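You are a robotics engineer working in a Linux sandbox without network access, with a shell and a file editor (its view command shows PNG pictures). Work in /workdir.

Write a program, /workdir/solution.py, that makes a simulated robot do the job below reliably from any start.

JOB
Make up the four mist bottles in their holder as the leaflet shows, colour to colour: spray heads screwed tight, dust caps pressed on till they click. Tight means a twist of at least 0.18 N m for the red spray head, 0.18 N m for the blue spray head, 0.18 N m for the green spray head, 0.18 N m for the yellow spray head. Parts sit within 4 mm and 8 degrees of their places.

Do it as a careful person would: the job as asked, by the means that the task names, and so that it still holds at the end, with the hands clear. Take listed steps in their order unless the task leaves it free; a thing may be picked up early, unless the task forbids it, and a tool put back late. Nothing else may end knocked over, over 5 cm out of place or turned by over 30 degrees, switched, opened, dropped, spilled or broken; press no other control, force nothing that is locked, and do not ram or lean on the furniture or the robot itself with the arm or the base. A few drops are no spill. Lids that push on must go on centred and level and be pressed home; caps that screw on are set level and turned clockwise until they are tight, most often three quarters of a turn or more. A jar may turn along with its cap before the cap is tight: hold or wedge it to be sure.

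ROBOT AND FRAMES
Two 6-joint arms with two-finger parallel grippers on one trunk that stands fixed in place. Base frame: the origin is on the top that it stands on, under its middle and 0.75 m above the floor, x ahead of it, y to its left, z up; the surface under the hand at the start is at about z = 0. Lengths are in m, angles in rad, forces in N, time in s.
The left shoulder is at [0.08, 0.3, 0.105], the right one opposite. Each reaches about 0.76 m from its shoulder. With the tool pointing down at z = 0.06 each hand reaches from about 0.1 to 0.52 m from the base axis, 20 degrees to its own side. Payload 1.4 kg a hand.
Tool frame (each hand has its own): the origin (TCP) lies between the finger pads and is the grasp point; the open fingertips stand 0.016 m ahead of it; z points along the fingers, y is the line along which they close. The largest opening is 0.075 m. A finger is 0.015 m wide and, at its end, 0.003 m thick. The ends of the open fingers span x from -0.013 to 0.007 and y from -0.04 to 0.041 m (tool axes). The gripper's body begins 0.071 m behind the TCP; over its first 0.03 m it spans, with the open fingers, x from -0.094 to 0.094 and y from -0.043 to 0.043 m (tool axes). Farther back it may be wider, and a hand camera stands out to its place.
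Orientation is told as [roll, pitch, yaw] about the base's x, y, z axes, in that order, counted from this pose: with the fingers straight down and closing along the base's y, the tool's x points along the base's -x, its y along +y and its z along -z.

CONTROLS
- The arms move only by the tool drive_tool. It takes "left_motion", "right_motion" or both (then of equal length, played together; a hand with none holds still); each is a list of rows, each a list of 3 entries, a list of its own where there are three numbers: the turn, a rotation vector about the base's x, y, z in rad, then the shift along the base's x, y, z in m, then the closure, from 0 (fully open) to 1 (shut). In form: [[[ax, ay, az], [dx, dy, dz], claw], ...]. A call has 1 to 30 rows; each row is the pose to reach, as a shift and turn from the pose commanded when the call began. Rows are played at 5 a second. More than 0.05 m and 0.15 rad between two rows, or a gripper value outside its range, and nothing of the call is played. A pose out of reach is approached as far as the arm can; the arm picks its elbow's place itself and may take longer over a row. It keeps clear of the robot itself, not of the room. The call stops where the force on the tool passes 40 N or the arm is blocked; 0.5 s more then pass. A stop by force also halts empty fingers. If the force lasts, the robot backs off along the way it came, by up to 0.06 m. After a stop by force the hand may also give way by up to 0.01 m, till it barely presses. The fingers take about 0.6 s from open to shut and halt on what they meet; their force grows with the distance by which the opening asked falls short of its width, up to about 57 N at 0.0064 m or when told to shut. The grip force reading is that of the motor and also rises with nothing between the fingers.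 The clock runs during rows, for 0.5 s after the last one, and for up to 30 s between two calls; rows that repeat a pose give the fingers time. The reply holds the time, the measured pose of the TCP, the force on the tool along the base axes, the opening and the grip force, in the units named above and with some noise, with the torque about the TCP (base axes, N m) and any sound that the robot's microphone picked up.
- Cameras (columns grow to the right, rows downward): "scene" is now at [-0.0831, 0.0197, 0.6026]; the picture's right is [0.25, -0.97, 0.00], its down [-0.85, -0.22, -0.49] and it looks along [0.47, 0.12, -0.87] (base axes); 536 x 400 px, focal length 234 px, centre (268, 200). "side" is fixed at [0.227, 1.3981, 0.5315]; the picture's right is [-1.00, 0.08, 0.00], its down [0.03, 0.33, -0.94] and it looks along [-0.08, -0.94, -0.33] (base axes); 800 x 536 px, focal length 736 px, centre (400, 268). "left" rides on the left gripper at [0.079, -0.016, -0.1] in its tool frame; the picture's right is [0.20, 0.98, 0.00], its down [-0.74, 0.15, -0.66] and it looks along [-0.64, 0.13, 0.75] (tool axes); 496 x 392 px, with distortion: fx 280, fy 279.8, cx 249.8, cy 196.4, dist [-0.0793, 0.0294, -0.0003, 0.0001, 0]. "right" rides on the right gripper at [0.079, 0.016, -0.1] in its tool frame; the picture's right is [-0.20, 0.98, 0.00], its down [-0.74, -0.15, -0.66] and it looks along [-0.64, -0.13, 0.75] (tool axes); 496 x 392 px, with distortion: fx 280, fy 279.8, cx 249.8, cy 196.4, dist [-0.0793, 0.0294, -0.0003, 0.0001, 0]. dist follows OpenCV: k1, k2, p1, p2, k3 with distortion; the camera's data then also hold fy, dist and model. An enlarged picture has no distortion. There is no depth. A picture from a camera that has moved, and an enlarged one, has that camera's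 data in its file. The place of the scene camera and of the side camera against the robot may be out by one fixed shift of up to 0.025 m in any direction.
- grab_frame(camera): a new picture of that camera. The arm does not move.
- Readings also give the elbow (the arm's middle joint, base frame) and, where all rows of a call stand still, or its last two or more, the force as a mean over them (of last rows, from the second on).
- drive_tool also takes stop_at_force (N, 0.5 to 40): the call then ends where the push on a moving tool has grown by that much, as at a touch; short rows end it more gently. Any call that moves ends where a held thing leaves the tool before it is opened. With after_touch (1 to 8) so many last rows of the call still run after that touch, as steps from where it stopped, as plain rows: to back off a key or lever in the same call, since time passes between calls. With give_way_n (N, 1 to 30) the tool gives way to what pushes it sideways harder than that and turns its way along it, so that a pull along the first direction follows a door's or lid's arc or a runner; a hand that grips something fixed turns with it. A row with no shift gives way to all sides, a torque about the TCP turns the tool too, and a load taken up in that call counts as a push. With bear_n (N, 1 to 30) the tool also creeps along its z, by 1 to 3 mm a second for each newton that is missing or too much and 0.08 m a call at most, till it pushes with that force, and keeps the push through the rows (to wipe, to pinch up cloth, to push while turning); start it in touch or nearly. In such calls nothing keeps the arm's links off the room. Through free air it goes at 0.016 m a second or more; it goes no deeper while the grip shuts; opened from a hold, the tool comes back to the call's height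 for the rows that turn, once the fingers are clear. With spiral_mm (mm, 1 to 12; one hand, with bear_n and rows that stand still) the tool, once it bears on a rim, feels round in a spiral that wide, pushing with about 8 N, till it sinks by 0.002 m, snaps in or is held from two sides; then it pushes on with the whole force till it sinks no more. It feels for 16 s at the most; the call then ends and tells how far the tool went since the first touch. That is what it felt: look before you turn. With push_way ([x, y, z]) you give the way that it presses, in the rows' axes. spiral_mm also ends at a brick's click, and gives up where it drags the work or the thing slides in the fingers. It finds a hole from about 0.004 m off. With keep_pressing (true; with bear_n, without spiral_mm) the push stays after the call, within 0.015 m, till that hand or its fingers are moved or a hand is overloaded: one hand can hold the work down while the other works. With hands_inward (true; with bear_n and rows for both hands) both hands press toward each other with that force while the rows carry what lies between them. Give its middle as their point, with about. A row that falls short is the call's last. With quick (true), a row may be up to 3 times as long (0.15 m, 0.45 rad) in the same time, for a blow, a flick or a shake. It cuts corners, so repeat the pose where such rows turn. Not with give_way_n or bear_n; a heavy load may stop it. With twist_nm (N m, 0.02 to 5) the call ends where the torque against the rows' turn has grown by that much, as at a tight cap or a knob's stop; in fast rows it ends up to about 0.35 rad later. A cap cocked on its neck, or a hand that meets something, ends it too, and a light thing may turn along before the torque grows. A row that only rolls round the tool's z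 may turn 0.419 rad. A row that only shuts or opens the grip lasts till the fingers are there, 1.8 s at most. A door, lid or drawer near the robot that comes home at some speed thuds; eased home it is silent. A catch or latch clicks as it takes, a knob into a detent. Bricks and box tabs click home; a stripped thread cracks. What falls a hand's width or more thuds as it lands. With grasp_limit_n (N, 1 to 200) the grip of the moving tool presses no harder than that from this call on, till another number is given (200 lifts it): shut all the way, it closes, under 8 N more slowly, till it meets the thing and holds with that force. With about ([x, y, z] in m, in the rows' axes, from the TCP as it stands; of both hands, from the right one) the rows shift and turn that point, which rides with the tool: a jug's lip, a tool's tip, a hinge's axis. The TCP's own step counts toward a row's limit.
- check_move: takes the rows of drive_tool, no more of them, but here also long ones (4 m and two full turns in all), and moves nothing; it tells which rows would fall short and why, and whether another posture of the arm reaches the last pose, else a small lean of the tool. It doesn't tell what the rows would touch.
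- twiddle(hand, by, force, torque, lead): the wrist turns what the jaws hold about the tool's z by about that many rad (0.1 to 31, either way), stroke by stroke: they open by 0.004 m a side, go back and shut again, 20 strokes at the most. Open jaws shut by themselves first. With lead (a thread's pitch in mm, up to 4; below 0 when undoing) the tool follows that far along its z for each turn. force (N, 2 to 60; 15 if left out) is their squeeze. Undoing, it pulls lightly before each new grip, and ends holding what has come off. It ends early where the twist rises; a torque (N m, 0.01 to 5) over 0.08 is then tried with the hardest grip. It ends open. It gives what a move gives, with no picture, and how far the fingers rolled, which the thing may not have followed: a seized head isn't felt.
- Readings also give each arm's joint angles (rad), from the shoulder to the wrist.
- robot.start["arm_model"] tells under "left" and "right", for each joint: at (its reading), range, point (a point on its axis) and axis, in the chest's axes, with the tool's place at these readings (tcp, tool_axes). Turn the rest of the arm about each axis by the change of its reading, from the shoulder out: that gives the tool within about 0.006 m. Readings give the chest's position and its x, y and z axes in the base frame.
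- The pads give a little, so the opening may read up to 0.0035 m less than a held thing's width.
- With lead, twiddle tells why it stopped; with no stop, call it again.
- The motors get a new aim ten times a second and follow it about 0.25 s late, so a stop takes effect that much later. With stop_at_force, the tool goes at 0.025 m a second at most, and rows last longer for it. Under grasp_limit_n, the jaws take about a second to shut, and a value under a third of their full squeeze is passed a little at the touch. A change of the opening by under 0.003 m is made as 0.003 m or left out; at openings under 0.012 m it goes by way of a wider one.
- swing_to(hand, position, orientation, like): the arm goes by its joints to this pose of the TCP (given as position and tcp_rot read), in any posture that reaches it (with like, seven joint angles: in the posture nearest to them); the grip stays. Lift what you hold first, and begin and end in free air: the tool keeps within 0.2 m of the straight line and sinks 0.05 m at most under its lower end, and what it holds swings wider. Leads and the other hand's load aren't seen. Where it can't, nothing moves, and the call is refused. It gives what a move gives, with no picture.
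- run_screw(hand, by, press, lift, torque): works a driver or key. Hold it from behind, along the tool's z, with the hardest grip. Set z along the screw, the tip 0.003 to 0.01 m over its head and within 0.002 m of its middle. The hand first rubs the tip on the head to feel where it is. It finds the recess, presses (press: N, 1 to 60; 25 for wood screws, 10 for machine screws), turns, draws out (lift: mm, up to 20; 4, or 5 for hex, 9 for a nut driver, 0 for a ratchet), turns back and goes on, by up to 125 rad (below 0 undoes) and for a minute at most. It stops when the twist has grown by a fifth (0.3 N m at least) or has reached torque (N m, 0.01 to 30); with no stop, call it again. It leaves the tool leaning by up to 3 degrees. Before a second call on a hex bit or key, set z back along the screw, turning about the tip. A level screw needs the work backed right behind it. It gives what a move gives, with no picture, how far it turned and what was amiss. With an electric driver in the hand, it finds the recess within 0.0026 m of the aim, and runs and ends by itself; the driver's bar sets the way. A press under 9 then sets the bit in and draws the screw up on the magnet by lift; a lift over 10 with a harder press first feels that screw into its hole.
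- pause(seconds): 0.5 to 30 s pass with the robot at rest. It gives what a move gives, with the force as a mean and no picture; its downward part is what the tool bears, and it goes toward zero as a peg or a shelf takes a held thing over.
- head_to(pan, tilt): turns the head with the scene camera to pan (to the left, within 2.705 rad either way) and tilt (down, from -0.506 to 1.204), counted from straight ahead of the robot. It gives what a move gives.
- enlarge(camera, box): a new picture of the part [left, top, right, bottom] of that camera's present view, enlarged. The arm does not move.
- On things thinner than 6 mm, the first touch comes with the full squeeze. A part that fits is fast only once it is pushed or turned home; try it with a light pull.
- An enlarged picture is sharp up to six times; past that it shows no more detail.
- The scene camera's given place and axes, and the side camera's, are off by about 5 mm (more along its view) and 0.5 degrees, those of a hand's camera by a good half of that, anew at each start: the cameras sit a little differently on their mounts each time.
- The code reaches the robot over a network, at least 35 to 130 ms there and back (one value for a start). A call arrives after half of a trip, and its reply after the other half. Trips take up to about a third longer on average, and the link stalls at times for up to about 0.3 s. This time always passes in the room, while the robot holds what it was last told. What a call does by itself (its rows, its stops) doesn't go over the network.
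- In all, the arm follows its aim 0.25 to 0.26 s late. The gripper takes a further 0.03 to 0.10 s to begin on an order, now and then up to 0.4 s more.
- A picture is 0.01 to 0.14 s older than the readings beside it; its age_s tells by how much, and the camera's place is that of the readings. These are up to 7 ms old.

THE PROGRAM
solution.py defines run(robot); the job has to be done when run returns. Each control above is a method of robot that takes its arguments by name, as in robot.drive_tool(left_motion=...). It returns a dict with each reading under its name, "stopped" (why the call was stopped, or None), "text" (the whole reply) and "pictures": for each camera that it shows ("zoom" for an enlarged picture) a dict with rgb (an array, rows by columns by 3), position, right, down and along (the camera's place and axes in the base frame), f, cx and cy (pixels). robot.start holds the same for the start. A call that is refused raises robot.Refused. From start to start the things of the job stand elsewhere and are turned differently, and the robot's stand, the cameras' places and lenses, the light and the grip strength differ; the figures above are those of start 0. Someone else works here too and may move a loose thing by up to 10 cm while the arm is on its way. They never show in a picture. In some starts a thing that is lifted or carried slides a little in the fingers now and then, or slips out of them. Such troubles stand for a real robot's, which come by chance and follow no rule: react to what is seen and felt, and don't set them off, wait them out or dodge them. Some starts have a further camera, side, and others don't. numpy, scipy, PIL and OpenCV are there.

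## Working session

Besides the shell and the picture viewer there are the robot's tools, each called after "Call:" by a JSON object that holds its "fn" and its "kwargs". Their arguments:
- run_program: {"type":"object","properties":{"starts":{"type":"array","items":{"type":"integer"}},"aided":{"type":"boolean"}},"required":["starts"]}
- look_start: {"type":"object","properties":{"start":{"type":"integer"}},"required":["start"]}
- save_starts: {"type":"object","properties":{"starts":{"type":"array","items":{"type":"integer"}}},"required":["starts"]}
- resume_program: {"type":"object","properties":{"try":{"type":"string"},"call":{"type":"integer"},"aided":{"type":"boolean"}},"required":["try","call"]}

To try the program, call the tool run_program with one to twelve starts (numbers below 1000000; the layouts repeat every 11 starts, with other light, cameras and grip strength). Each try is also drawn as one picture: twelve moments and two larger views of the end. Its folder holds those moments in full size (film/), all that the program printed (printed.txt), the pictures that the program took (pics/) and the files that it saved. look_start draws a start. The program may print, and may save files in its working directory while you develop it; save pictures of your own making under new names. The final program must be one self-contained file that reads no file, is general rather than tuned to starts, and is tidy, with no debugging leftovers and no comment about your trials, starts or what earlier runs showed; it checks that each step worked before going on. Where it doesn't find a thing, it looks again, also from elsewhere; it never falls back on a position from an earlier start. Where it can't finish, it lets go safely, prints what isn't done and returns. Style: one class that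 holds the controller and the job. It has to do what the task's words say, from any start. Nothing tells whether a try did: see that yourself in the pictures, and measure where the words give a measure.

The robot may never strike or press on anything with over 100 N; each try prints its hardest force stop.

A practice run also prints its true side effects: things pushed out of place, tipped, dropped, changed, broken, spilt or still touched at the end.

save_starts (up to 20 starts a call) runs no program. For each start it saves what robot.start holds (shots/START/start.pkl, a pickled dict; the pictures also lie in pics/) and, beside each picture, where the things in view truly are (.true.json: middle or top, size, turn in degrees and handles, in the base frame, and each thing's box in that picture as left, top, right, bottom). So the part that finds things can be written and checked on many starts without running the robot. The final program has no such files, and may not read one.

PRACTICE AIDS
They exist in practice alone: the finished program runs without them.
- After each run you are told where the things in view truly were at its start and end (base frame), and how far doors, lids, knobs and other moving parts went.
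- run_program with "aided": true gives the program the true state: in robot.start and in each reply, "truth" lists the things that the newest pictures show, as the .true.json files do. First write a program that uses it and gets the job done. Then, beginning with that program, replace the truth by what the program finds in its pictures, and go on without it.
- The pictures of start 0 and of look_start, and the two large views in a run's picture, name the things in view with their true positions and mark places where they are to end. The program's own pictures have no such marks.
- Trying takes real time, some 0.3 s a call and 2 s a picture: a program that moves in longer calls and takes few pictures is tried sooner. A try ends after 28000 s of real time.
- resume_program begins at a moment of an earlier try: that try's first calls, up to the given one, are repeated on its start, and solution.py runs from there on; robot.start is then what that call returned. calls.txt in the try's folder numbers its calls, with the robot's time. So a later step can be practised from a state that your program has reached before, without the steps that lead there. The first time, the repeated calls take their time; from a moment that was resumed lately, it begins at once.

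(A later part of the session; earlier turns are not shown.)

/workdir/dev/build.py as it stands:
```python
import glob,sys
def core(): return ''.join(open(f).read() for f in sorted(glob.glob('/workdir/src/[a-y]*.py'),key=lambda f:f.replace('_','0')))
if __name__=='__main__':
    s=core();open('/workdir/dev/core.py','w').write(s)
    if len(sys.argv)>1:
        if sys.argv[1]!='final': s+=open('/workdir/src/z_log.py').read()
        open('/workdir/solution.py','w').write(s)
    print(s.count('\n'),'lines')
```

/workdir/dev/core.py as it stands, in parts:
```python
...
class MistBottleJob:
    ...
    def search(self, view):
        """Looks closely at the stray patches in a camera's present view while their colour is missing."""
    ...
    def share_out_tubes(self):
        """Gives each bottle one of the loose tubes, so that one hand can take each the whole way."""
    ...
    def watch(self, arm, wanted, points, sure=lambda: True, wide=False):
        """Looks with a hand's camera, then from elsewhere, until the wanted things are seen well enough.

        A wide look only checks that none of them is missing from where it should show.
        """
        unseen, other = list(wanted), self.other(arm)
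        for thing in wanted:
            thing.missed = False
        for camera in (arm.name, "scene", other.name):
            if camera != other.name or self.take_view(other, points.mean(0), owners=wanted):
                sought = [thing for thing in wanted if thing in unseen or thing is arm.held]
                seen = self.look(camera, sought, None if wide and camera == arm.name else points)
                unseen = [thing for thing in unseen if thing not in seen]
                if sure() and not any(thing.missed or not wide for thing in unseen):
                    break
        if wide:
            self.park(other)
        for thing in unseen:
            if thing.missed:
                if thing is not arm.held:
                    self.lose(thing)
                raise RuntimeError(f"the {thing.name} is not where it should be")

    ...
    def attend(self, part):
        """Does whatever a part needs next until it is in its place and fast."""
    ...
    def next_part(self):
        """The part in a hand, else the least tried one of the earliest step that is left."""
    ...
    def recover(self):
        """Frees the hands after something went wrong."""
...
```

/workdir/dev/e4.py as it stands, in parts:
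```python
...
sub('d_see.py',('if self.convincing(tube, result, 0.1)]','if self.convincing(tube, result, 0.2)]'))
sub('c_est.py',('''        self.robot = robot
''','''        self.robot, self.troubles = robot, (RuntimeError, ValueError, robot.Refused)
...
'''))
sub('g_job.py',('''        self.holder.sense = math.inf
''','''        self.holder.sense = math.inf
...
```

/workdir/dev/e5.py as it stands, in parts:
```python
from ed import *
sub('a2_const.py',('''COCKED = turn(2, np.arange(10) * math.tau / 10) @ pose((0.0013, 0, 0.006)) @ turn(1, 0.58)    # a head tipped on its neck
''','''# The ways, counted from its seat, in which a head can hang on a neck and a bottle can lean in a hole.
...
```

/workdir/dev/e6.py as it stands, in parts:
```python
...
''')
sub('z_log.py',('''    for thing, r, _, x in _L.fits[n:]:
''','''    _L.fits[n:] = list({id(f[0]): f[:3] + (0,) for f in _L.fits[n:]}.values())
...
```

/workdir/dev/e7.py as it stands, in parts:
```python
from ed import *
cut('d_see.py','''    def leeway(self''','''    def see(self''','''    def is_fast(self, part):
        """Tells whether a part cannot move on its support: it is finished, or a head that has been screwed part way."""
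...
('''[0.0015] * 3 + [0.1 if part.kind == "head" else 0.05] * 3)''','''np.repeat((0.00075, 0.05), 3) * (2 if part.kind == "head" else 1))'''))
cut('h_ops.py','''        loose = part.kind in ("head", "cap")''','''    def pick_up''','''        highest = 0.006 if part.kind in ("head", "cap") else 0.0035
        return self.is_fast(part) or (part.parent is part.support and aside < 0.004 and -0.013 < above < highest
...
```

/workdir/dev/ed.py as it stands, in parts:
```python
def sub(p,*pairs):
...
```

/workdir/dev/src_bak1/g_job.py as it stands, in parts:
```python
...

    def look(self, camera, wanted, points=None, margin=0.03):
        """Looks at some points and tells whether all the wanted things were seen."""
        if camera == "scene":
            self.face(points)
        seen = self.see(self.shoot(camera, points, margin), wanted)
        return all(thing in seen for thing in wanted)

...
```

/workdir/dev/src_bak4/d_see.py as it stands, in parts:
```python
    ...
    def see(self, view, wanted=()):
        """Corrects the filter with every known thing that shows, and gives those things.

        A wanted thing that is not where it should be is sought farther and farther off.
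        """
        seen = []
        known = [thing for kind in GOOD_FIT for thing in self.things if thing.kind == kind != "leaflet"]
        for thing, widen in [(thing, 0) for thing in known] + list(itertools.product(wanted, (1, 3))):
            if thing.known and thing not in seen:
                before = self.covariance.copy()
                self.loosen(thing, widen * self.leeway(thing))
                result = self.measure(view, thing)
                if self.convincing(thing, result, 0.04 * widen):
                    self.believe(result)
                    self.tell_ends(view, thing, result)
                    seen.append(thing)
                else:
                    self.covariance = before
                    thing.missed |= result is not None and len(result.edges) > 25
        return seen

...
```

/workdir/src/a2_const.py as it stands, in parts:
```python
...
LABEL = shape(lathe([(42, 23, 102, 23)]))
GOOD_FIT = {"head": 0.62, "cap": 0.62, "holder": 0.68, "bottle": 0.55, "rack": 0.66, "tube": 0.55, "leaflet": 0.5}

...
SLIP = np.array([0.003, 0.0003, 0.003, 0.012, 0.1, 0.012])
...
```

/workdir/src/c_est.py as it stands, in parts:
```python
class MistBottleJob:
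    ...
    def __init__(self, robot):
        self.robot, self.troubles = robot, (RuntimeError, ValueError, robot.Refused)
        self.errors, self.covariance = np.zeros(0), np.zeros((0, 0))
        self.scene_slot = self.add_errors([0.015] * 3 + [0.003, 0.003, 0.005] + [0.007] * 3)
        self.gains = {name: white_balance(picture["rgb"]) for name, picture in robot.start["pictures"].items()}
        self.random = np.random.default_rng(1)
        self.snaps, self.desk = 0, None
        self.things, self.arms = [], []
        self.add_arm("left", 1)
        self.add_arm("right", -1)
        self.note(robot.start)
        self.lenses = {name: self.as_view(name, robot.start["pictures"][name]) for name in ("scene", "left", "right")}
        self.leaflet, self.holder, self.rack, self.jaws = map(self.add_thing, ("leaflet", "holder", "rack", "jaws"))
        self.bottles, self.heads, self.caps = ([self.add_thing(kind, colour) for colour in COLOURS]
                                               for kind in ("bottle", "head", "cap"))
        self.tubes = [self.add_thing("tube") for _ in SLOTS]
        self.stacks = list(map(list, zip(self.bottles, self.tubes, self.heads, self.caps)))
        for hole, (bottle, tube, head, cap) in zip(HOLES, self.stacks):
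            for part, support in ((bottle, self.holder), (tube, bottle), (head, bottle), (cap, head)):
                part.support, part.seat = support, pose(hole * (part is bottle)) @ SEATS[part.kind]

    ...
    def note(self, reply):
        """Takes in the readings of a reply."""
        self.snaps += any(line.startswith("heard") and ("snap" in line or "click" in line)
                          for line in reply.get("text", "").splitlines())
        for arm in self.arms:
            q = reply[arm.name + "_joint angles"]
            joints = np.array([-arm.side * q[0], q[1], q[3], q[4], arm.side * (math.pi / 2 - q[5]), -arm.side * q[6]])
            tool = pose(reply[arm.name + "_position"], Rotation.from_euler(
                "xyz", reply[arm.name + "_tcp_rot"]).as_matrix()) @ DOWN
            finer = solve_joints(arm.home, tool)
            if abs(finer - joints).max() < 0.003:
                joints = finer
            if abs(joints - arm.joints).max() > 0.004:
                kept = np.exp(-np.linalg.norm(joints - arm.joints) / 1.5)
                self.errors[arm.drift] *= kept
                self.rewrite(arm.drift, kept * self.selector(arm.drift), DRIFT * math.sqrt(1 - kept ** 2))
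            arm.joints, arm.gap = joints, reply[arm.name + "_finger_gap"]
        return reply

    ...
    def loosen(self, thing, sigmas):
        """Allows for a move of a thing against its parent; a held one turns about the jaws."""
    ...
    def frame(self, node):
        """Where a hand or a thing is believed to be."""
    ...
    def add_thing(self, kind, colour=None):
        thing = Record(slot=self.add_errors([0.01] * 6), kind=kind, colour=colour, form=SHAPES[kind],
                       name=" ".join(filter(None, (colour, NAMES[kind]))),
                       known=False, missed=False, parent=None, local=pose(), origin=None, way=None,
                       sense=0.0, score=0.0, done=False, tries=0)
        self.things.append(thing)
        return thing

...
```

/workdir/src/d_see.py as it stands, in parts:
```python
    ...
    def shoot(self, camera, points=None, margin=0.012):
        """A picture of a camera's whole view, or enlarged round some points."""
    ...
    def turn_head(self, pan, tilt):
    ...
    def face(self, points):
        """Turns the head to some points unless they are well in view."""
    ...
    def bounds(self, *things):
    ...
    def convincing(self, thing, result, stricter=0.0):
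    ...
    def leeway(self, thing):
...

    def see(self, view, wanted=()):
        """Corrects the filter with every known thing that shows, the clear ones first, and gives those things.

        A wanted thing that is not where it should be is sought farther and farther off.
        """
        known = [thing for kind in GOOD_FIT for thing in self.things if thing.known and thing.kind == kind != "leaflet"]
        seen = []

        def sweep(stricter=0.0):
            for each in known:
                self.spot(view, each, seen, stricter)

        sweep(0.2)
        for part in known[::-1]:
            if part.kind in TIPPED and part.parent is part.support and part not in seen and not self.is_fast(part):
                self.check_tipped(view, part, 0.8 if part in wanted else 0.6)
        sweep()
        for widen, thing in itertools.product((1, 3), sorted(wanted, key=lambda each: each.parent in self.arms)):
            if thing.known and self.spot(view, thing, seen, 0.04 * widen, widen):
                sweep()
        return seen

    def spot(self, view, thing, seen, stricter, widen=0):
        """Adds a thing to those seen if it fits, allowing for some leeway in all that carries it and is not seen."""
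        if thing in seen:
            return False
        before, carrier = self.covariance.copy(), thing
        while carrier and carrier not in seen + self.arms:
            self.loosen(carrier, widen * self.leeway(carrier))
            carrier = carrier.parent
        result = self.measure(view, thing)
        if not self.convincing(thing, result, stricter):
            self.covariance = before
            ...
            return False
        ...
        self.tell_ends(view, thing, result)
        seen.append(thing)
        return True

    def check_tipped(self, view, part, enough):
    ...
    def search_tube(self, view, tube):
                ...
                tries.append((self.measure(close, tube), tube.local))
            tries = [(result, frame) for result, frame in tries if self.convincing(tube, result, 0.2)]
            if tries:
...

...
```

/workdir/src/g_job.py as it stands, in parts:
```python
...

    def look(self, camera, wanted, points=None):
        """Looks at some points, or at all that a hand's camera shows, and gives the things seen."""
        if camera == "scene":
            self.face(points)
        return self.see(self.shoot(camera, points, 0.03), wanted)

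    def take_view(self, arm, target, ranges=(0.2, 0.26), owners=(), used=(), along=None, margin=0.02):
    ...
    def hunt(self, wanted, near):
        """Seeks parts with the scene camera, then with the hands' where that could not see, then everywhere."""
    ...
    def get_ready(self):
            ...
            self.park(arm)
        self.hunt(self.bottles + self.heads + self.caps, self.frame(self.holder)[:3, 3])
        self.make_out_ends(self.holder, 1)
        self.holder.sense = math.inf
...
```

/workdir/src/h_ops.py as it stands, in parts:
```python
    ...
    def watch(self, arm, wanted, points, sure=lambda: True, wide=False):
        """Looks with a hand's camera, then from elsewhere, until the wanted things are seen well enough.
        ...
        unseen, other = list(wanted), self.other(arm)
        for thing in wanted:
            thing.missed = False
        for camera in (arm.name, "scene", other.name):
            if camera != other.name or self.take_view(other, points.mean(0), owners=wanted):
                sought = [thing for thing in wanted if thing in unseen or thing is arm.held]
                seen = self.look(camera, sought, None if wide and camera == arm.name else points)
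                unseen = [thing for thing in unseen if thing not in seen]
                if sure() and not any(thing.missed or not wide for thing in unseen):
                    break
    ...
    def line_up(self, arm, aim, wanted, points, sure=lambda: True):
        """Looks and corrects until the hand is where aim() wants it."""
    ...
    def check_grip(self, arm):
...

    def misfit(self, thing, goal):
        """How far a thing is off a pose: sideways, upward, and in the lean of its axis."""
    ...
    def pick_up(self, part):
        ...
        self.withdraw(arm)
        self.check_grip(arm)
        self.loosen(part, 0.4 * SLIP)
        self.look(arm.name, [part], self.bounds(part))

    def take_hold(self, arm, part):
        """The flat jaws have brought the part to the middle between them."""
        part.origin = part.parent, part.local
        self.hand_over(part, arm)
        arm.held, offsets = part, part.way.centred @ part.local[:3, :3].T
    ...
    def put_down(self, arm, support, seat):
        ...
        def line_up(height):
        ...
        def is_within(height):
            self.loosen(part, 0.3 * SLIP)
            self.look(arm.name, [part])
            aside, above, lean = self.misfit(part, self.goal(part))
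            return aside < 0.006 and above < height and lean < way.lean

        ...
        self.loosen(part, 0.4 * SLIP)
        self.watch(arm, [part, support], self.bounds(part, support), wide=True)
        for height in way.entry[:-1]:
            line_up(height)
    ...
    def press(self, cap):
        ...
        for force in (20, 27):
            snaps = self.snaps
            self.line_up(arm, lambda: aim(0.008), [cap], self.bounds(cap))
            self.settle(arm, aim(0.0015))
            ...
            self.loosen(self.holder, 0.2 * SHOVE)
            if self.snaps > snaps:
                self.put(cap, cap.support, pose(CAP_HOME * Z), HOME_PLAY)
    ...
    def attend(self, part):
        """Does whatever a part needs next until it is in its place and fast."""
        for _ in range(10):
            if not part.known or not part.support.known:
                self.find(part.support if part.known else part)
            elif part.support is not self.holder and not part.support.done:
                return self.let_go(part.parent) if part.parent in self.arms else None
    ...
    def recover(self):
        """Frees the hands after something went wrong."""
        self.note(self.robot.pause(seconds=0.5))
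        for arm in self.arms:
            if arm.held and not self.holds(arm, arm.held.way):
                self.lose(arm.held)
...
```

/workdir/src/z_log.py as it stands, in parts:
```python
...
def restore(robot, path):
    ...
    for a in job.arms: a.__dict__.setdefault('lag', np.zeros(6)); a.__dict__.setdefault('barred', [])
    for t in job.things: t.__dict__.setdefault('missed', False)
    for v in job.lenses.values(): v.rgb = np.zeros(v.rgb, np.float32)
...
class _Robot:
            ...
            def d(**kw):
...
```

View /tmp/a.png

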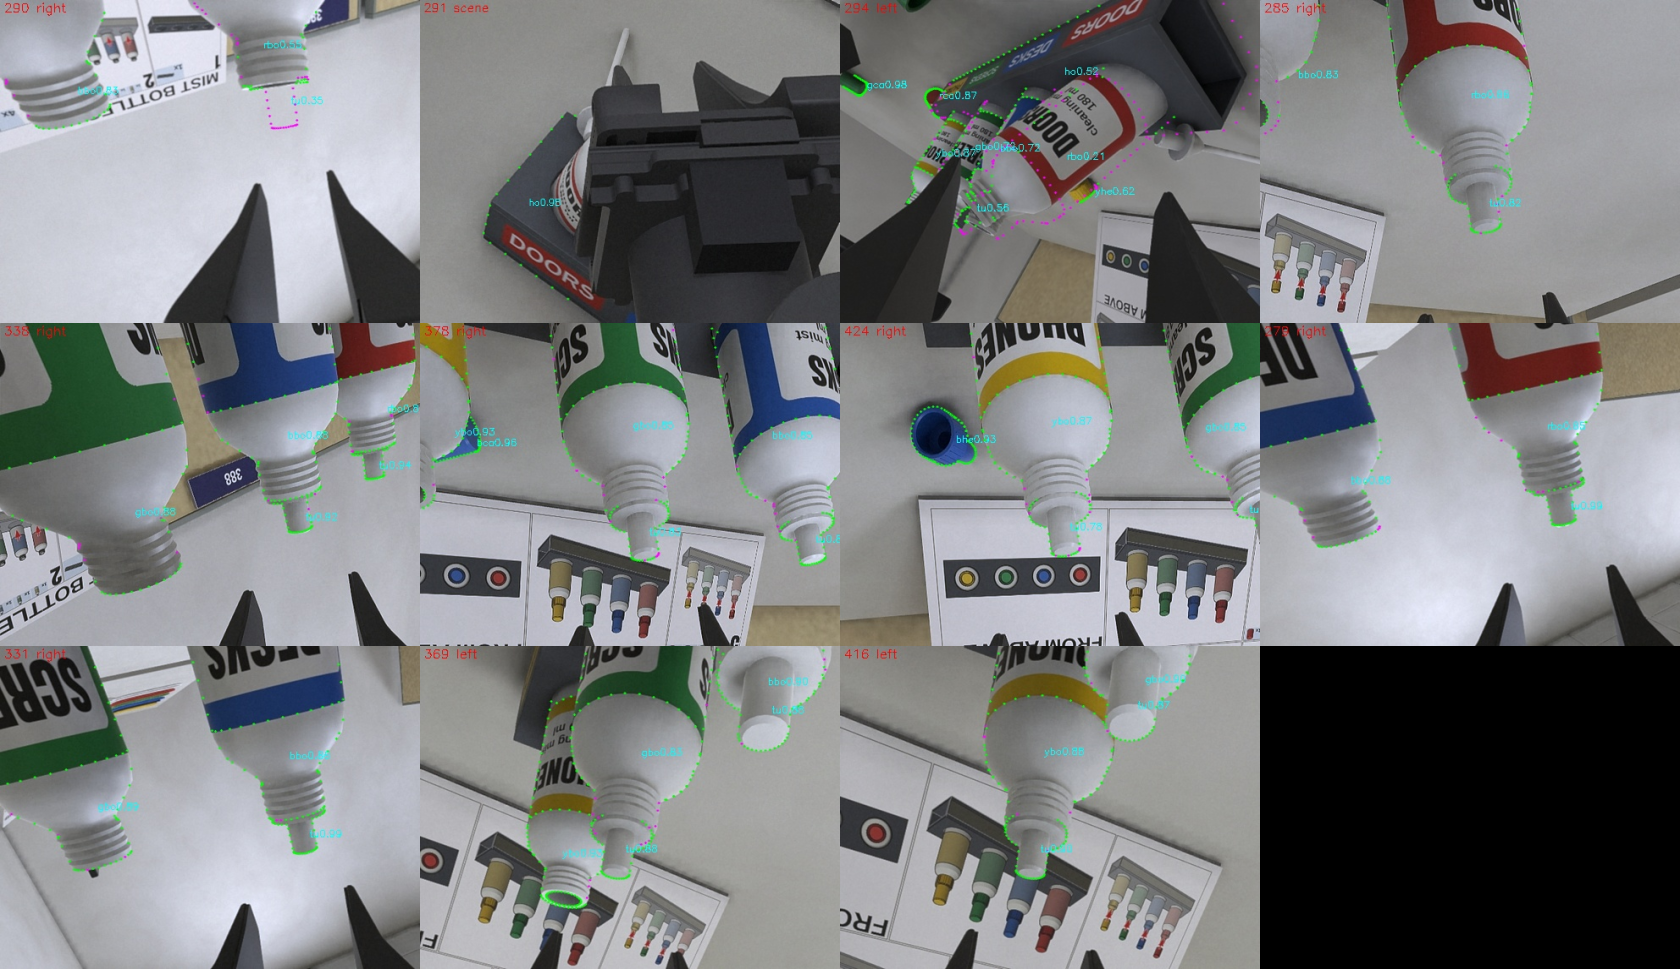

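```bash
cd /workdir/dev; export PYTHONPATH=$PYTHONPATH:/workdir/dev:/workdir; cat > t32.py <<'E'
import glob,re,collections,numpy as np,sys
D=collections.defaultdict(list)
for f in sorted(glob.glob('/workdir/runs/%s_start*/log.txt'%sys.argv[1])):
    if '047_start103' in f: continue
    op='';arm=''
    for l in open(f):
        g=re.search(r'\] +(pick_up|put_down|release|screw|press|inspect|lay_aside|find) ?(\w*)',l)
        if g: op=g[1]
        g=re.search(r'see#(\d+) (\w+) f(\d+) \S+ (.*)\|(.*)',l)
        if g:
            wanted=re.findall(r'\b([rbgy]?(?:bo|he|ca|tu|ho|ra))\b',g[5])
            for w in wanted:
                q=re.findall(r'(~?)\b'+w+r':([\d.]+)/(\d+)',g[4])
                cam='scene' if g[2]=='scene' else 'hand'
                if w=='tu' and op=='pick_up' and len(q)>1: continue
                if q: D[w[-2:],op,cam].append((float(q[-1][1]),q[-1][0]=='~'))
                else: D[w[-2:],op,cam].append((np.nan,True))
for k in sorted(D):
    a=np.array(D[k]);q=a[:,0];ok=~np.isnan(q)
    if len(a)>4: print(*k,'n',len(a),'nofit',(~ok).sum(),'unseen',int(a[ok,1].sum()),'hist',np.histogram(q[ok],[0,.43,.5,.55,.6,.65,.7,.8,1.01])[0])
E
python t32.py '04[457]'
```

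```text
bo inspect scene n 134 nofit 7 unseen 1 hist [  1   0   0   0   0   0   3 123]
bo lay_aside hand n 16 nofit 0 unseen 0 hist [0 0 0 0 0 1 6 9]
bo pick_up hand n 424 nofit 0 unseen 0 hist [  0   0   0   0   0   3  65 356]
bo put_down hand n 1488 nofit 410 unseen 19 hist [  8   7   1   0   4  24 187 847]
bo put_down scene n 290 nofit 70 unseen 2 hist [  1   0   0   1   0   0   3 215]
bo release hand n 138 nofit 0 unseen 2 hist [  3   0   0   0   1   0   1 133]
bo screw hand n 2021 nofit 0 unseen 1 hist [   0    0    0    0    0    0   48 1973]
ca inspect scene n 132 nofit 9 unseen 1 hist [  1   0   0   0   0  10 107   5]
ca lay_aside hand n 66 nofit 0 unseen 0 hist [ 0  0  0  0  0  0  0 66]
ca pick_up hand n 559 nofit 0 unseen 10 hist [ 10   0   0   0   0   0  38 511]
ca press hand n 156 nofit 0 unseen 0 hist [ 0  1  0  0  0  2 80 73]
ca put_down hand n 394 nofit 0 unseen 1 hist [  0   0   0   0   2  13 104 275]
ca release hand n 160 nofit 0 unseen 0 hist [  1   0   0   0   0   8  21 130]
he inspect scene n 133 nofit 10 unseen 0 hist [  0   0   0   0   0   0   1 122]
he lay_aside hand n 130 nofit 0 unseen 3 hist [  2   1   1   0   0   1   6 119]
he pick_up hand n 593 nofit 0 unseen 2 hist [  4   1   1   0   1   8  49 529]
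he press hand n 7 nofit 0 unseen 0 hist [0 0 0 0 0 0 0 7]
he put_down hand n 1113 nofit 0 unseen 1 hist [  1   0   0   0   3   6 153 950]
he put_down scene n 34 nofit 12 unseen 1 hist [ 2  0  0  0  0  0  0 20]
he release hand n 193 nofit 0 unseen 0 hist [  0   0   0   0   0   0   4 189]
he screw hand n 2021 nofit 0 unseen 44 hist [   6    3    2   27    7    8  157 1811]
he screw scene n 44 nofit 20 unseen 7 hist [ 0  0  0  0  0  0  0 24]
ho find scene n 10 nofit 0 unseen 0 hist [ 0  0  0  0  0  0  0 10]
ho put_down hand n 268 nofit 20 unseen 5 hist [  0   0   0   0   0   0   2 246]
ho put_down scene n 17 nofit 0 unseen 0 hist [ 0  0  0  0  0  0  1 16]
ra find scene n 10 nofit 0 unseen 0 hist [ 0  0  0  0  0  0  0 10]
tu lay_aside hand n 8 nofit 0 unseen 0 hist [0 0 0 0 0 0 4 4]
tu pick_up hand n 205 nofit 0 unseen 0 hist [  0   0   0   0   0   6  56 143]
tu put_down hand n 780 nofit 1 unseen 4 hist [  0   1   0   0   0  10 279 489]
tu put_down scene n 248 nofit 67 unseen 7 hist [  0   0   0   1   2   4  22 152]
tu release hand n 131 nofit 0 unseen 2 hist [  0   0   0   0   0   0  11 120]
```

```bash
cd /workdir; cat src/e_plan.py
```

```text
    # ------------------------------------------------------------ planning

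    def world(self, arm, ignored=None, parked=True):
        """What an arm has to keep clear of, with the other arm parked or where it is."""
        skipped = [each for each in (arm, arm.held, ignored) if each]
        skipped += [part for stack in self.stacks for part in stack if arm.held is stack[0] and part.done]
        return obstacles([body for body in self.bodies(parked) if body[0] not in skipped]
                         + [(None, OUT_OF_BOUNDS, pose())])

    def headroom(self):
        """The height to keep above while a bottle may stand unseen."""
        return 0.0 if all(bottle.known for bottle in self.bottles) else 0.15

    def room(self, arm, joints):
        return joint_room(joints - self.errors[arm.offsets])

    def ease(self, arm, tools, gap, world, spare):
        """How well, from 0 to 1, an arm fits at tool poses with some room to spare."""
        joints = solve_joints(arm.base, tools)
        merits = np.clip((self.room(arm, joints) - 0.03) / 0.12, 0, 1)
        alive, shunned = np.flatnonzero(merits), obstacles(SHUNNED[arm.side])
        for some in np.array_split(alive, len(alive) // 400 + 1) if len(alive) else ():
            room = clearance(arm, joints[some], gap, world, enough=0.007 + spare)
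            merits[some] = np.clip((room - spare) / 0.007, 0, merits[some])
            some = some[merits[some] > 0]
            merits[some] *= np.interp(clearance(arm, joints[some], gap, shunned, enough=0.002), (-0.012, 0.002), (0.1, 1))
            merits[some] *= 1 - 0.04 * abs(joints[some, 4:]).sum(1)
            for posture in arm.barred:
                merits[some] *= np.clip(abs(joints[some] - posture).max(1) / 0.4, 0.2, 1) ** 2
        return merits

    def rate(self, arm, tools, way, world, most=1.0):
        """Merits, from 0 (impossible) to `most`, of tool poses that are reached from above, or better from behind too."""
        merits = np.where((abs(tools[..., 2, 1]) < 0.55) & (tools[..., 2, 2] < 0.7), most, 0.0).ravel()
        flat, fair = tools.reshape(-1, 4, 4), 0.5 * (way.lift > 0.02)
        for back, lift, spare, least in ((0, 1, 0.004, 0), (0, 0, 0.001, 0), (0, 0.5, 0.001, 0),
                                         (1, 0, 0.004, fair), (0.5, 0, 0.001, fair)):
            alive = merits > least
            stage = pose(lift * way.lift * Z) @ flat[alive] @ pose(-back * way.back * Z)
            merits[alive] = np.clip(self.ease(arm, stage, way.opening, world, spare), least, merits[alive])
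        return merits.reshape(tools.shape[:-2])

    def standoff(self, arm, tool, thing):
        """The step from a grip to a pose clear of the thing: back along the tool where there is room, else up."""
        way = thing.way
        behind = tool @ pose(np.outer((-0.5, -1), way.back * Z))
        if self.ease(arm, behind, way.opening, self.world(arm, thing), 0.003).min() > 0.2:
            return -way.back * tool[:3, 2]
        return min(way.lift, 0.06) * Z

    def grip_merits(self, thing, frames, way, most=(1.0, 1.0)):
        """Merits by frame, arm, spin and grip, which are no higher than `most` gives by arm and grip."""
        tools = spun(np.array(frames))[:, :, None] @ way.grips
        return np.stack([self.rate(arm, tools, way, self.world(arm, thing), limit)
                         for arm, limit in zip(self.arms, most)], axis=1)

    def free_rests(self, thing, arms):
        """Batches of rest poses on clear table, the handiest for these arms first."""
        spots = np.array(list(itertools.product(np.arange(0.1, 0.55, 0.04), np.arange(-0.64, 0.65, 0.04), [0.03])))
        spots = spots[(spots[:, :2] @ self.desk[:, :2].T + self.desk[:, 2]).max(1) < 0]
        world = obstacles([body for body in self.bodies(parked=True) if body[0] is not thing])
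        room = distances(carry(world.inverse, spots), world.sizes[:, None]).min(0)
        tall = distances(carry(world.inverse, spots + 0.1 * Z), world.sizes[:, None]).min(0)
        awkward = sum(abs(np.linalg.norm((spots - arm.base[:3, 3])[:, :2], axis=1) - 0.3) for arm in arms)
        awkward += self.random.uniform(0, 0.1, len(spots)) - room.clip(0, 0.07) - 3 * tall.clip(0, 0.14)
        spots = spots[np.argsort(awkward)][room[np.argsort(awkward)] > thing.form.radius + 0.025]
        rests = [SPINS[:1] @ rest if is_upright(rest) else SPINS[::2] @ rest
                 for rest in RESTS[thing.kind][:2 if thing.kind == "bottle" else 1]]
        for first in range(0, min(len(spots), 36), 3):
            yield (pose(spots[first:first + 3] * (1, 1, 0))[:, None] @ np.vstack(rests)).reshape(-1, 4, 4)

    def plan_relay(self, thing, way, first, last):
        """A rest on the table between a first and a last grip, whose merits are given by arm and grip."""
        best = Record(merit=0, frame=None, merits=0 * first)
        arms = [self.arms[merits.max(1).argmax()] for merits in (first, last)]
        for tried, rests in enumerate(self.free_rests(thing, arms)):
            downs = self.grip_merits(thing, rests, way, first * (first > best.merit)).max(2)
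            rests, downs = (each[downs.max((1, 2)) > best.merit] for each in (rests, downs))
            if len(rests):
                down = downs.max((1, 2))
                up = self.grip_merits(thing, rests, STYLES[thing.kind], last * (last > best.merit)).max((1, 2, 3))
                index = np.argmax(np.minimum(down, up) + 0.1 * (down + up))
                if min(down[index], up[index]) > best.merit:
                    best = Record(merit=min(down[index], up[index]), frame=rests[index], merits=downs[index])
            if best.merit > min(first.max(), last.max(), 0.7) * (0.85 - 0.07 * tried):
                break
        return best

    def plan_pick(self, thing, goal):
        """The arm, the style and the tool's pose on the thing, for the goal or for a relay."""
        usual, frame, plans = STYLES[thing.kind], self.frame(thing), []
        there = self.grip_merits(thing, [goal], usual)[0].max(1)
        for rank, way in enumerate([usual] + SPARE_STYLES[thing.kind]):
            here = self.grip_merits(thing, [frame], way)[0]
            if way is usual:
                plans.append((np.minimum(here.max(1), there).max(), way, here, there))
            worth = min(here.max(), there.max(), 0.7) * 0.4 / (1 + 0.3 * rank)
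            if worth > max(plan[0] for plan in plans) * 1.2:
                relay = self.plan_relay(thing, way, here.max(1), there)
                plans.append((min(worth, relay.merit * 0.5), way, here, relay.merits))
        merit, way, here, onward = max(plans, key=lambda plan: plan[0])
        if merit <= 0:
            raise RuntimeError(f"no grip takes the {thing.name} to its place")
        both = np.minimum(here, onward[:, None])
        score = np.sqrt(both) + 0.2 * (here + onward[:, None]) - way.dislike
        score += self.random.uniform(0, min(0.12 * thing.tries, 0.4), score.shape)
        arm, spin, grip = np.unravel_index(np.where(both > 0, score, -1).argmax(), score.shape)
        return self.arms[arm], way, inverse(frame) @ spun(frame)[spin] @ way.grips[grip]

    def plan_place(self, arm, goal):
        """The best turn about its axis in which the held thing can be put at a goal, and its merit."""
        frames = spun(goal)
        merits = self.rate(arm, frames @ inverse(arm.held.local), arm.held.way, self.world(arm))
        steady = merits + 0.1 * (np.roll(merits, 1) + np.roll(merits, -1)) * (merits > 0)
        index = np.argmax(steady * self.random.uniform(1 - min(0.15 * arm.held.tries, 0.5), 1, len(merits)))
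        return inverse(goal) @ frames[index], merits[index]

    def plan_rest(self, arm, goal=None):
        """A rest on the table for the held thing, if possible one from which it can go on to a goal."""
        thing, usual = arm.held, STYLES[arm.held.kind]
        way = Record(**{**vars(thing.way), "grips": inverse(thing.local)[None]})
        last = np.ones((2, len(usual.grips))) if goal is None else self.grip_merits(thing, [goal], usual)[0].max(1)
        return self.plan_relay(thing, way, np.array([[float(each is arm)] for each in self.arms]), last)

    def share_out_tubes(self):
        """Gives each bottle one of the loose tubes, so that one hand can take each the whole way."""
        stacks = [stack for stack in self.stacks if stack[1].known and stack[1].parent in (self.rack, None)]
        tubes, way = [stack[1] for stack in stacks], STYLES["tube"]
        here, there = ([self.grip_merits(tube, [where(tube)], way)[0].max(1) for tube in tubes]
                       for where in (self.frame, self.goal))
        for stack, index in zip(stacks, max(itertools.permutations(range(len(tubes))), key=lambda order: sum(
                math.log(0.02 + np.minimum(here[index], goal).max()) for index, goal in zip(order, there)))):
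            stack[1], tubes[index].support = tubes[index], stack[0]

    def plan_press(self, cap):
        """The arm, and the tool's pose from the cap's origin, to press it with the shut fingertips."""
        way = STYLES["press"]
        merits = self.grip_merits(cap, [pose(self.frame(cap)[:3, 3])], way)[0]
        if merits.max() <= 0:
            raise RuntimeError(f"no hand can press the {cap.name}")
        score = np.sqrt(merits) - 3 * way.dislike + self.random.uniform(0, 0.1 * cap.tries, merits.shape)
        arm, spin, grip = np.unravel_index(np.where(merits > 0, score, -1).argmax(), score.shape)
        return self.arms[arm], SPINS[spin] @ way.grips[grip]

    def plan_strokes(self, head):
        """The arm, the grip and the clockwise run of angles in which a head can be turned far and pressed firmly."""
        way, plans = STYLES["screw"], []
        frames = [pose(self.frame(head.parent)[:3, 3] + height * Z) for height in (HEAD_HOME, head.local[2, 3])]
        for arm, merits in zip(self.arms, self.grip_merits(head, frames, way).min(0)):
            for grip, column, dislike in zip(way.grips, merits.T, way.dislike):
                run = longest_run(column > 0.1)[:23]
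                if len(run) > 2:
                    angles = np.unwrap(run * math.tau / len(SPINS))[::-1]
                    tools = frames[0] @ turn(2, angles[:10]) @ grip
                    give = abs(self.pushing(arm, tools, HARD_PUSH) - solve_joints(arm.base, tools)).max()
                    plans.append((math.log(len(run) - 1) - 6 * (dislike + max(give - 0.13, 0)), arm, grip, angles))
        if not plans:
            raise RuntimeError(f"no hand can turn the {head.name}")
        return max(plans, key=lambda plan: plan[0] + self.random.uniform(0, 0.1 * head.tries))[1:]

    def viewpoint(self, arm, target, ranges, owners, used, along, margin):
        """A posture, unlike the used ones, in which the hand's camera sees a point, best from along an axis."""
        cameras = (pose(target) @ SPINS[::2, None, None, None] @ turn(1, np.array([0.15, 0.5, 0.85, 1.2]))[:, None, None]
                   @ DOWN @ SPINS[::3, None] @ pose(-np.outer(ranges, Z)) @ turn(0, -0.2)).reshape(-1, 4, 4)
        joints = solve_joints(arm.base, cameras @ inverse(CAMERA_MOUNTS[arm.name]))
        eyes, joints = (each[self.room(arm, joints) > 0.15] for each in (cameras[:, :3, 3], joints))
        planes = np.concatenate([form.planes @ inverse(frame) for other, form, frame in self.bodies()
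                                 if other is None or other not in (arm, *owners)])
        score = self.random.uniform(0, 0.2, len(joints)) - 0.15 * np.linalg.norm(joints - arm.joints, axis=1)
        if len(used):
            score += 0.6 * np.linalg.norm(joints[:, None] - used, axis=2).min(1).clip(0, 2.2)
        if along is not None:
            score += 2 * abs(unit(eyes - target) @ along)
        world = self.world(arm, parked=False)
        for some in np.array_split(np.argsort(-score), len(score) // 60 + 1) if len(score) else ():
            good = (pierce(planes, target, eyes[some]).min(1) > 1) & (lowest(arm, joints[some]) > self.headroom())
            good &= clearance(arm, joints[some], arm.gap, world, arm.held, margin) >= margin
            if good.any():
                return joints[some[good.argmax()]]
        return None

    def route(self, arm, goal):
        """Postures between which straight joint moves are clear, from a roadmap that is checked as it is used."""
        world, ends = self.world(arm, parked=False), np.array([self.true_joints(arm), goal])
        at_ends = clearance(arm, ends, arm.gap, world, arm.held) - 0.001
        least_room = min(0.04, self.room(arm, ends).min() - 0.005)
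        floor = min(self.headroom(), lowest(arm, ends).min()) - 0.01

        def free(joints, margin):
            needed = (at_ends + 0.04 * abs(joints[:, None] - ends).max(2)).min(1).clip(None, margin)
            return ((self.room(arm, joints) > least_room) & (lowest(arm, joints) > floor)
                    & (clearance(arm, joints, arm.gap, world, arm.held) >= needed))

        if free(joint_line(*ends, 0.025), 0.025).all():
            return [goal]
        line = np.linspace(*ends, 5)
        raised = np.vstack([line + rise * np.array(way) for rise in (0.12, 0.3, 0.6)
                            for way in ((0, -1, 0, 0, 0, 0), (0, -1, 0, 0.8, 0, 0), (0, -1, 0.8, 0, 0, 0))])
        for margin, count in ((0.025, 60), (0.015, 200), (0.006, 300)):
            around = np.vstack([line, raised, [PARK] * 8])[self.random.integers(len(raised) + 13, size=count)]
            nodes = np.vstack([raised, PARK, around + self.random.normal(0, 0.3, (count, 6))])
            nodes = np.vstack([ends, nodes[free(nodes, margin)]])
            costs = np.linalg.norm((nodes[:, None] - nodes) * (1.5, 1.5, 1.2, 1, 1, 0.7), axis=2) + 0.3
            checked = set()
            for _ in range(count):
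                before = dijkstra(costs, indices=1, return_predecessors=True)[1]
                if before[0] < 0:
                    break
                path = [0]
                while path[-1] != 1:
                    path.append(before[path[-1]])
                for a, b in zip(path, path[1:]):
                    if (a, b) not in checked and not free(joint_line(nodes[a], nodes[b], 0.025), margin).all():
                        costs[a, b] = costs[b, a] = 0
                        break
                    checked.add((a, b))
                else:
                    return nodes[path[1:]]
        return []
```

```bash
cd /workdir/dev; export PYTHONPATH=$PYTHONPATH:/workdir/dev:/workdir; cp -r ../src src_bak6; cat ed.py; cat > e60.py <<'E'
from ed import *
sub('a2_const.py',
('"bottle": 0.55, "rack": 0.66, "tube": 0.55,','"bottle": 0.6, "rack": 0.66, "tube": 0.64,'))
sub('c_est.py',
('self.snaps, self.desk = 0, None','self.in_work = self.desk = None'),
('''        self.snaps += any(line.startswith("heard") and ("snap" in line or "click" in line)
                          for line in reply.get("text", "").splitlines())
''','''        for line in reply.get("text", "").splitlines():
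            if self.in_work and line.startswith("heard") and ("snap" in line or "click" in line):
                self.in_work.clicked = True
'''),
('sense=0.0, score=0.0, done=False, tries=0)','sense=0.0, score=0.0, clicked=False, done=False, tries=0)'))
sub('d_see.py',
('''    def see(self, view, wanted=()):''','''    def unsettle(self, thing, share, steady=()):
        """Allows for a share of their leeway in a thing and in all that carries it, down to a steady one."""
        while thing and thing not in (*steady, *self.arms):
            self.loosen(thing, share * self.leeway(thing))
            thing = thing.parent

    def see(self, view, wanted=()):'''),
('''                sweep()
        return seen
''','''                sweep()
        for thing in wanted:
            self.unsettle(thing, thing.missed, seen)
        return seen
'''),
('''        before, carrier = self.covariance.copy(), thing
        while carrier and carrier not in seen + self.arms:
            self.loosen(carrier, widen * self.leeway(carrier))
            carrier = carrier.parent
''','''        before = self.covariance.copy()
        self.unsettle(thing, widen, seen)
'''),
('''        seen.append(thing)
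''','''        seen.append(thing)
        thing.missed = False
'''),
('self.convincing(tube, result, 0.2)','self.convincing(tube, result, 0.11)'))
sub('g_job.py',
('''        """Looks at some points, or at all that a hand's camera shows, and gives the things seen."""
        if camera == "scene":
            self.face(points)
        return self.see(self.shoot(camera, points, 0.03), wanted)
''','''        """Looks at some points, or at all that a hand's camera shows, and gives the things seen."""
        if camera == "scene":
            self.face(points)
        return self.see(self.shoot(camera, points, margin), wanted)
'''),
('def look(self, camera, wanted, points=None):','def look(self, camera, wanted, points=None, margin=0.03):'),
('''        self.hunt(self.bottles + self.heads + self.caps, self.frame(self.holder)[:3, 3])
''','''        for pan in (0.7, -0.7, 0.0):
            self.turn_head(pan, 0.95)
            self.see(self.shoot("scene", self.bounds(self.holder), 0.08))
        self.hunt(self.bottles + self.heads + self.caps, self.frame(self.holder)[:3, 3])
'''))
sub('h_ops.py',
('''                unseen = [thing for thing in unseen if thing not in seen]
''','''                if missed := [thing for thing in wanted if thing.missed]:
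                    seen += self.look(camera, missed, points, 0.15)
                unseen = [thing for thing in unseen if thing not in seen]
'''),
('''        part.origin = part.parent, part.local
''','''        part.origin, part.clicked = (part.parent, part.local), False
'''),
('''            self.loosen(part, 0.3 * SLIP)
            self.look(arm.name, [part])
            aside''','''            self.loosen(part, 0.3 * SLIP)
            self.unsettle(support, 0.2)
            self.look(arm.name, [part, support])
            aside'''),
('''        self.watch(arm, [part, support], self.bounds(part, support), wide=True)
        for height''','''        self.watch(arm, [part, support] + self.covered(part), self.bounds(part, support), wide=True)
        for height'''),
('''                self.check_grip(arm)
            line_up(way.entry[-1])
''','''                self.check_grip(arm)
                self.unsettle(support, 0.6)
            line_up(way.entry[-1])
'''),
('''            snaps = self.snaps
''',''),
('if self.snaps > snaps:','if cap.clicked:'),
('''        for _ in range(10):
            if not part.known or''','''        self.in_work = part
        for _ in range(10):
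            if not part.known or'''),
('''elif part.support is not self.holder and not part.support.done:''','''elif not all(each.done for each in self.earlier(part)):'''),
('''    def misfit(self, thing, goal):''','''    def earlier(self, part):
        """The parts of the same bottle that have to be in place before this one."""
        return next(stack[:stack.index(part)] for stack in self.stacks if part in stack)

    def covered(self, part):
        """The tube that a head is going to hide, as a list."""
        return self.earlier(part)[1:] if part.kind == "head" else []

    def misfit(self, thing, goal):'''),
('''        self.note(self.robot.pause(seconds=0.5))
''','''        self.note(self.robot.pause(seconds=0.5))
        self.unsettle(self.in_work.support, 0.6)
'''))
sub('z_log.py',
("t.__dict__.setdefault('missed', False)","t.__dict__.setdefault('missed', False); t.__dict__.setdefault('clicked', False)\n    job.__dict__.setdefault('in_work', None)"))
E
python e60.py; grep -n "class Record" -A8 ../src/a_head.py; grep -n "snaps" ../src/*.py
```

```text
def sub(p,*pairs):
    p='/workdir/src/'+p;s=open(p).read()
    for a,b in pairs:
        assert s.count(a)==1,(p,a,s.count(a))
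        s=s.replace(a,b)
    open(p,'w').write(s)
def cut(p,a,b,new):
    p='/workdir/src/'+p;s=open(p).read();i=s.index(a);j=s.index(b,i+1) if b else len(s)
    open(p,'w').write(s[:i]+new+s[j:])
```

```bash
cd /workdir/dev; export PYTHONPATH=$PYTHONPATH:/workdir/dev:/workdir; python - <<'E'
from ed import *
sub('d_see.py',('''            self.unsettle(thing, thing.missed, seen)
''','''            if thing.missed:
                self.unsettle(thing, 1, seen)
'''))
E
grep -n "Record" ../src/a_head.py | head -3
cat > x20.py <<'E'
while (part := job.next_part()) and not job.stacks[0][1].done:
    if part.kind == "tube" and part.parent is job.rack:
        job.share_out_tubes(); part = job.next_part()
    try: job.attend(part)
    except job.troubles:
        part.tries += 1
        job.recover()
E
echo '{"do":"/workdir/dev/x20.py","resume":"/workdir/runs/047_start103/ck/t143.pkl","maxfail":4}' > opts.json; python build.py dev; sed -n 140,145p ../runs/047_start103/calls.txt | cut -c1-100
```

```text
12:from types import SimpleNamespace as Record
192:    return Record(planes=np.resize(planes, (FACETS + 2, 4)), edges=np.vstack(edges), taper=taper,
217:    return Record(solids=solids, slender=slender, planes=np.array([each.planes for each in solids]),
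2357 lines
140 205.0 s drive_tool
141 206.7 s drive_tool
142 206.8 s enlarge
143 212.1 s drive_tool
144 216.7 s drive_tool
145 216.7 s enlarge
```

Call:
{"fn": "resume_program", "kwargs": {"try": "047_start103", "call": 142, "aided": true}}

```text
start 103: the program ran to its end; ended at 318 s after 89 calls; force stops 0; side effects: none; picture: runs/048_start103/film.png
truly, at the start (base frame, m): bottle holder middle [0.274, 0.053, 0.02], turned -89.0 degrees; red mist bottle middle [0.236, 0.256, 0.068], turned 88.0 degrees; dip tube middle [0.359, -0.231, 0.077], turned -92.0 degrees; blue mist bottle middle [0.406, 0.037, 0.068], turned 10.0 degrees; dip tube middle [0.357, -0.279, 0.077], turned -92.0 degrees; green mist bottle middle [0.188, 0.425, 0.068], turned -2.0 degrees; dip tube middle [0.356, -0.327, 0.077], turned -92.0 degrees; yellow mist bottle middle [0.138, 0.102, 0.068], turned 103.0 degrees; dip tube middle [0.355, -0.375, 0.077], turned -92.0 degrees; red spray head middle [0.367, -0.142, 0.013], turned -163.0 degrees; red dust cap middle [0.246, -0.158, 0.012], turned -141.0 degrees; blue spray head middle [0.461, -0.207, 0.013], turned -106.0 degrees; blue dust cap middle [0.044, -0.141, 0.012], turned 169.0 degrees; green spray head middle [0.144, 0.029, 0.013], turned -70.0 degrees; green dust cap middle [0.166, -0.341, 0.012], turned 113.0 degrees; yellow spray head middle [0.412, -0.055, 0.013], turned -74.0 degrees
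truly, at the end (base frame, m): bottle holder middle [0.274, 0.053, 0.02], turned -89.0 degrees; red mist bottle middle [0.272, 0.166, 0.073], turned 42.0 degrees; dip tube middle [0.359, -0.231, 0.077], turned -92.0 degrees; blue mist bottle middle [0.274, 0.091, 0.073], turned -14.0 degrees; dip tube middle [0.357, -0.279, 0.077], turned -92.0 degrees; green mist bottle middle [0.273, 0.014, 0.073], turned -134.0 degrees; dip tube middle [0.272, 0.166, 0.09], turned -42.0 degrees; yellow mist bottle middle [0.274, -0.06, 0.073], turned 75.0 degrees; dip tube middle [0.355, -0.375, 0.077], turned -92.0 degrees; red spray head middle [0.367, -0.142, 0.013], turned -163.0 degrees; red dust cap middle [0.246, -0.158, 0.012], turned -141.0 degrees; blue spray head middle [0.461, -0.207, 0.013], turned -106.0 degrees; blue dust cap middle [0.044, -0.141, 0.012], turned 169.0 degrees; green spray head middle [0.144, 0.026, 0.013], turned -70.0 degrees; green dust cap middle [0.166, -0.341, 0.012], turned 113.0 degrees; yellow spray head middle [0.414, -0.062, 0.013], turned -74.0 degrees
```

```bash
cd /workdir/dev; export PYTHONPATH=$PYTHONPATH:/workdir/dev:/workdir; python lg.py 048_start103 1-400 'route|gap' | cut -c1-200 | sed -n 8,62p
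```

```text
11 left [0.8 1.5 0.8] [0.4 0.1 -0.1] F [0.0, -0.7, -0.4]
15 left [-0 -0.2 0.2] [0.1 0.1 0.2] F [0.2, -0.4, -0.3]
17 left [-2.1 0.5 2] [0.2 -0.1 0.3] F [0.8, 4.0, 1.8]
18 see#18 right f302 0.2s ho:1.00/1 rbo:0.86/1 bbo:0.89/1 ybo:0.74/1 | ybo E[1.2 2.3 0.1] 1d 
18 deliver yellow mist bottle
18 -> [0 0 0.] 0.9952
18 put_down right bottle holder [114 0 5.]
21 see#21 right f262 0.4s rhe:0.91/0 ~yhe:0.12/0 ho:0.96/2 rbo:0.81/0 bbo:0.81/0 gbo:0.92/1 ybo:0.85/0 | ybo E[1.3 1 -0.3] 1d ho E[0.6 0.5 -0.5] 1d 
23 left [-0.1 0 -0.3] [-0 -0.1 -0] F [0.8, 1.6, 1.7]
24 see#24 right f760 0.2s ~yhe:0.08/0 ho:0.94/1 ybo:0.78/5 | ybo E[0.9 0.6 -0.4] 1d ho E[0.6 0.5 -0.5] 1d 
24 -> 0.0005061
24 -> 0.0005061
28 left [-0.3 -1 0.1] [-0.1 0.1 -0.2] F [0.1, -0.2, 0.9]
29 -> 0.001817 0.0001969 0.001513
31 left [0.3 -0.5 -0.1] [-0 -0.1 0.1] F [-0.4, -0.3, -0.3]
32 see#32 right f262 0.3s rhe:0.87/0 ~ghe:0.70/29 ~yhe:0.11/0 ho:1.00/0 rbo:0.87/0 bbo:0.94/0 gbo:0.88/1 ybo:0.87/0 | ybo E[1.4 0.9 0.1] 1d ho E[0.5 0.6 -0.5] 1d 
32 -> 0.0004462 0.0007335 0.004161
32 release right bottle holder [114 0 5.] [0.0, 0.0, 0.0, 0.02, 0.02, 0.0]
34 left [-0.3 0.6 -1.7] [0 0.4 0.1] F [-0.7, 1.4, -1.2]
35 see#35 right f460 0.3s rhe:0.92/0 ~yhe:0.10/0 ho:1.00/0 rbo:0.90/0 bbo:0.95/0 gbo:0.88/1 ybo:0.86/1 | ybo E[1 -0.2 -0.4] 0d 
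35 -> 0.0009766 0.0001239 0.003843
35 attend dip tube
35 -> 0.4997 -0.01307 0.003533
35 pick_up dip tube
35 -> right ? [1.4 -7.2 131.3] cpu 0.2
39 see#39 right f262 0.2s ra:0.99/3 tu:0.83/5 tu:0.88/5 tu:0.84/1 tu:0.79/1 | tu E[-2 -0.4 0.2] 0d 
43 left [-0.5 -0.6 -1.4] [0.1 0.5 -0.4] F [0.3, 0.0, 0.5]
44 see#44 right f604 0.2s ra:0.99/3 tu:0.79/2 tu:0.86/5 tu:0.82/3 | tu E[-2.2 -0.4 -0.1] 0d 
48 left [1.2 -1.3 -0] [-0.1 -0.1 -0.1] F [0.4, 0.0, 0.9]
52 left [1 0.1 -0] [-0.2 -0.1 0.1] F [0.3, 1.0, -0.1]
54 left [-3.2 1.1 3.5] [0 0 0.2] F [-0.9, 0.6, -3.4]
55 see#55 right f387 0.1s tu:0.80/1 | tu E[-2.8 0.4 -0.3] 0d 
55 deliver dip tube
55 -> [0 0 0.] 0.9922
55 put_down right red mist bottle [0 0 19.]
57 see#57 right f262 0.1s tu:0.82/2 | tu E[1.6 -1.1 -1.5] 1d rbo E[0.9 0.1 -0.3] 0d MISS
60 left [-0.4 -0.3 -0.3] [-0.2 0 0.1] F [-0.9, 1.5, 1.6]
61 see#61 right f476 0.1s tu:0.77/1 | tu E[0.9 -2.1 -1.8] 0d rbo E[0.9 0.1 -0.3] 0d MISS
61 -> 0.007169
62 see#62 scene f1592 0.1s ho:0.97/1 rbo:0.90/1 bbo:0.96/1 tu:0.92/2 | tu E[-0.3 -0.4 -1.7] 0d rbo E[0.8 -0 -0.1] 0d 
62 -> 0.002427
62 take_view left [0.27, 0.17, 0.15]
65 see#65 left f840 0.1s rbo:0.90/1 tu:0.89/2 | tu E[-0.1 0.6 -2.1] 0d 
65 -> 0.000903
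65 -> 0.000903
71 left [-0.5 1.4 0.2] [0.3 -0 0.1] F [-0.5, -1.3, -3.4]
75 left [-0 -1.9 -3.3] [-0.5 0.2 -0.1] F [0.3, -0.2, -1.9]
76 see#76 right f456 0.1s rbo:0.84/3 bbo:0.91/1 tu:0.73/0 | tu E[0.7 -0.7 -1.1] 1d rbo E[1.1 0.2 -0.3] 0d 
76 -> 0.0007961
78 left [0 -0 -0.3] [-0.1 0.1 0.1] F [-0.5, -0.9, -0.2]
79 see#79 right f450 0.2s rbo:0.87/3 bbo:0.87/1 tu:0.71/0 | tu E[0.2 -0.8 -1.3] 0d rbo E[1.3 0.3 -0.3] 0d 
79 -> 0.0007019
79 -> 0.0007019
83 left [0.1 -0.2 -1.1] [-0.2 0.1 0] F [0.4, -0.9, -0.4]
84 -> 0.002152 0.0007659 0.002456
```

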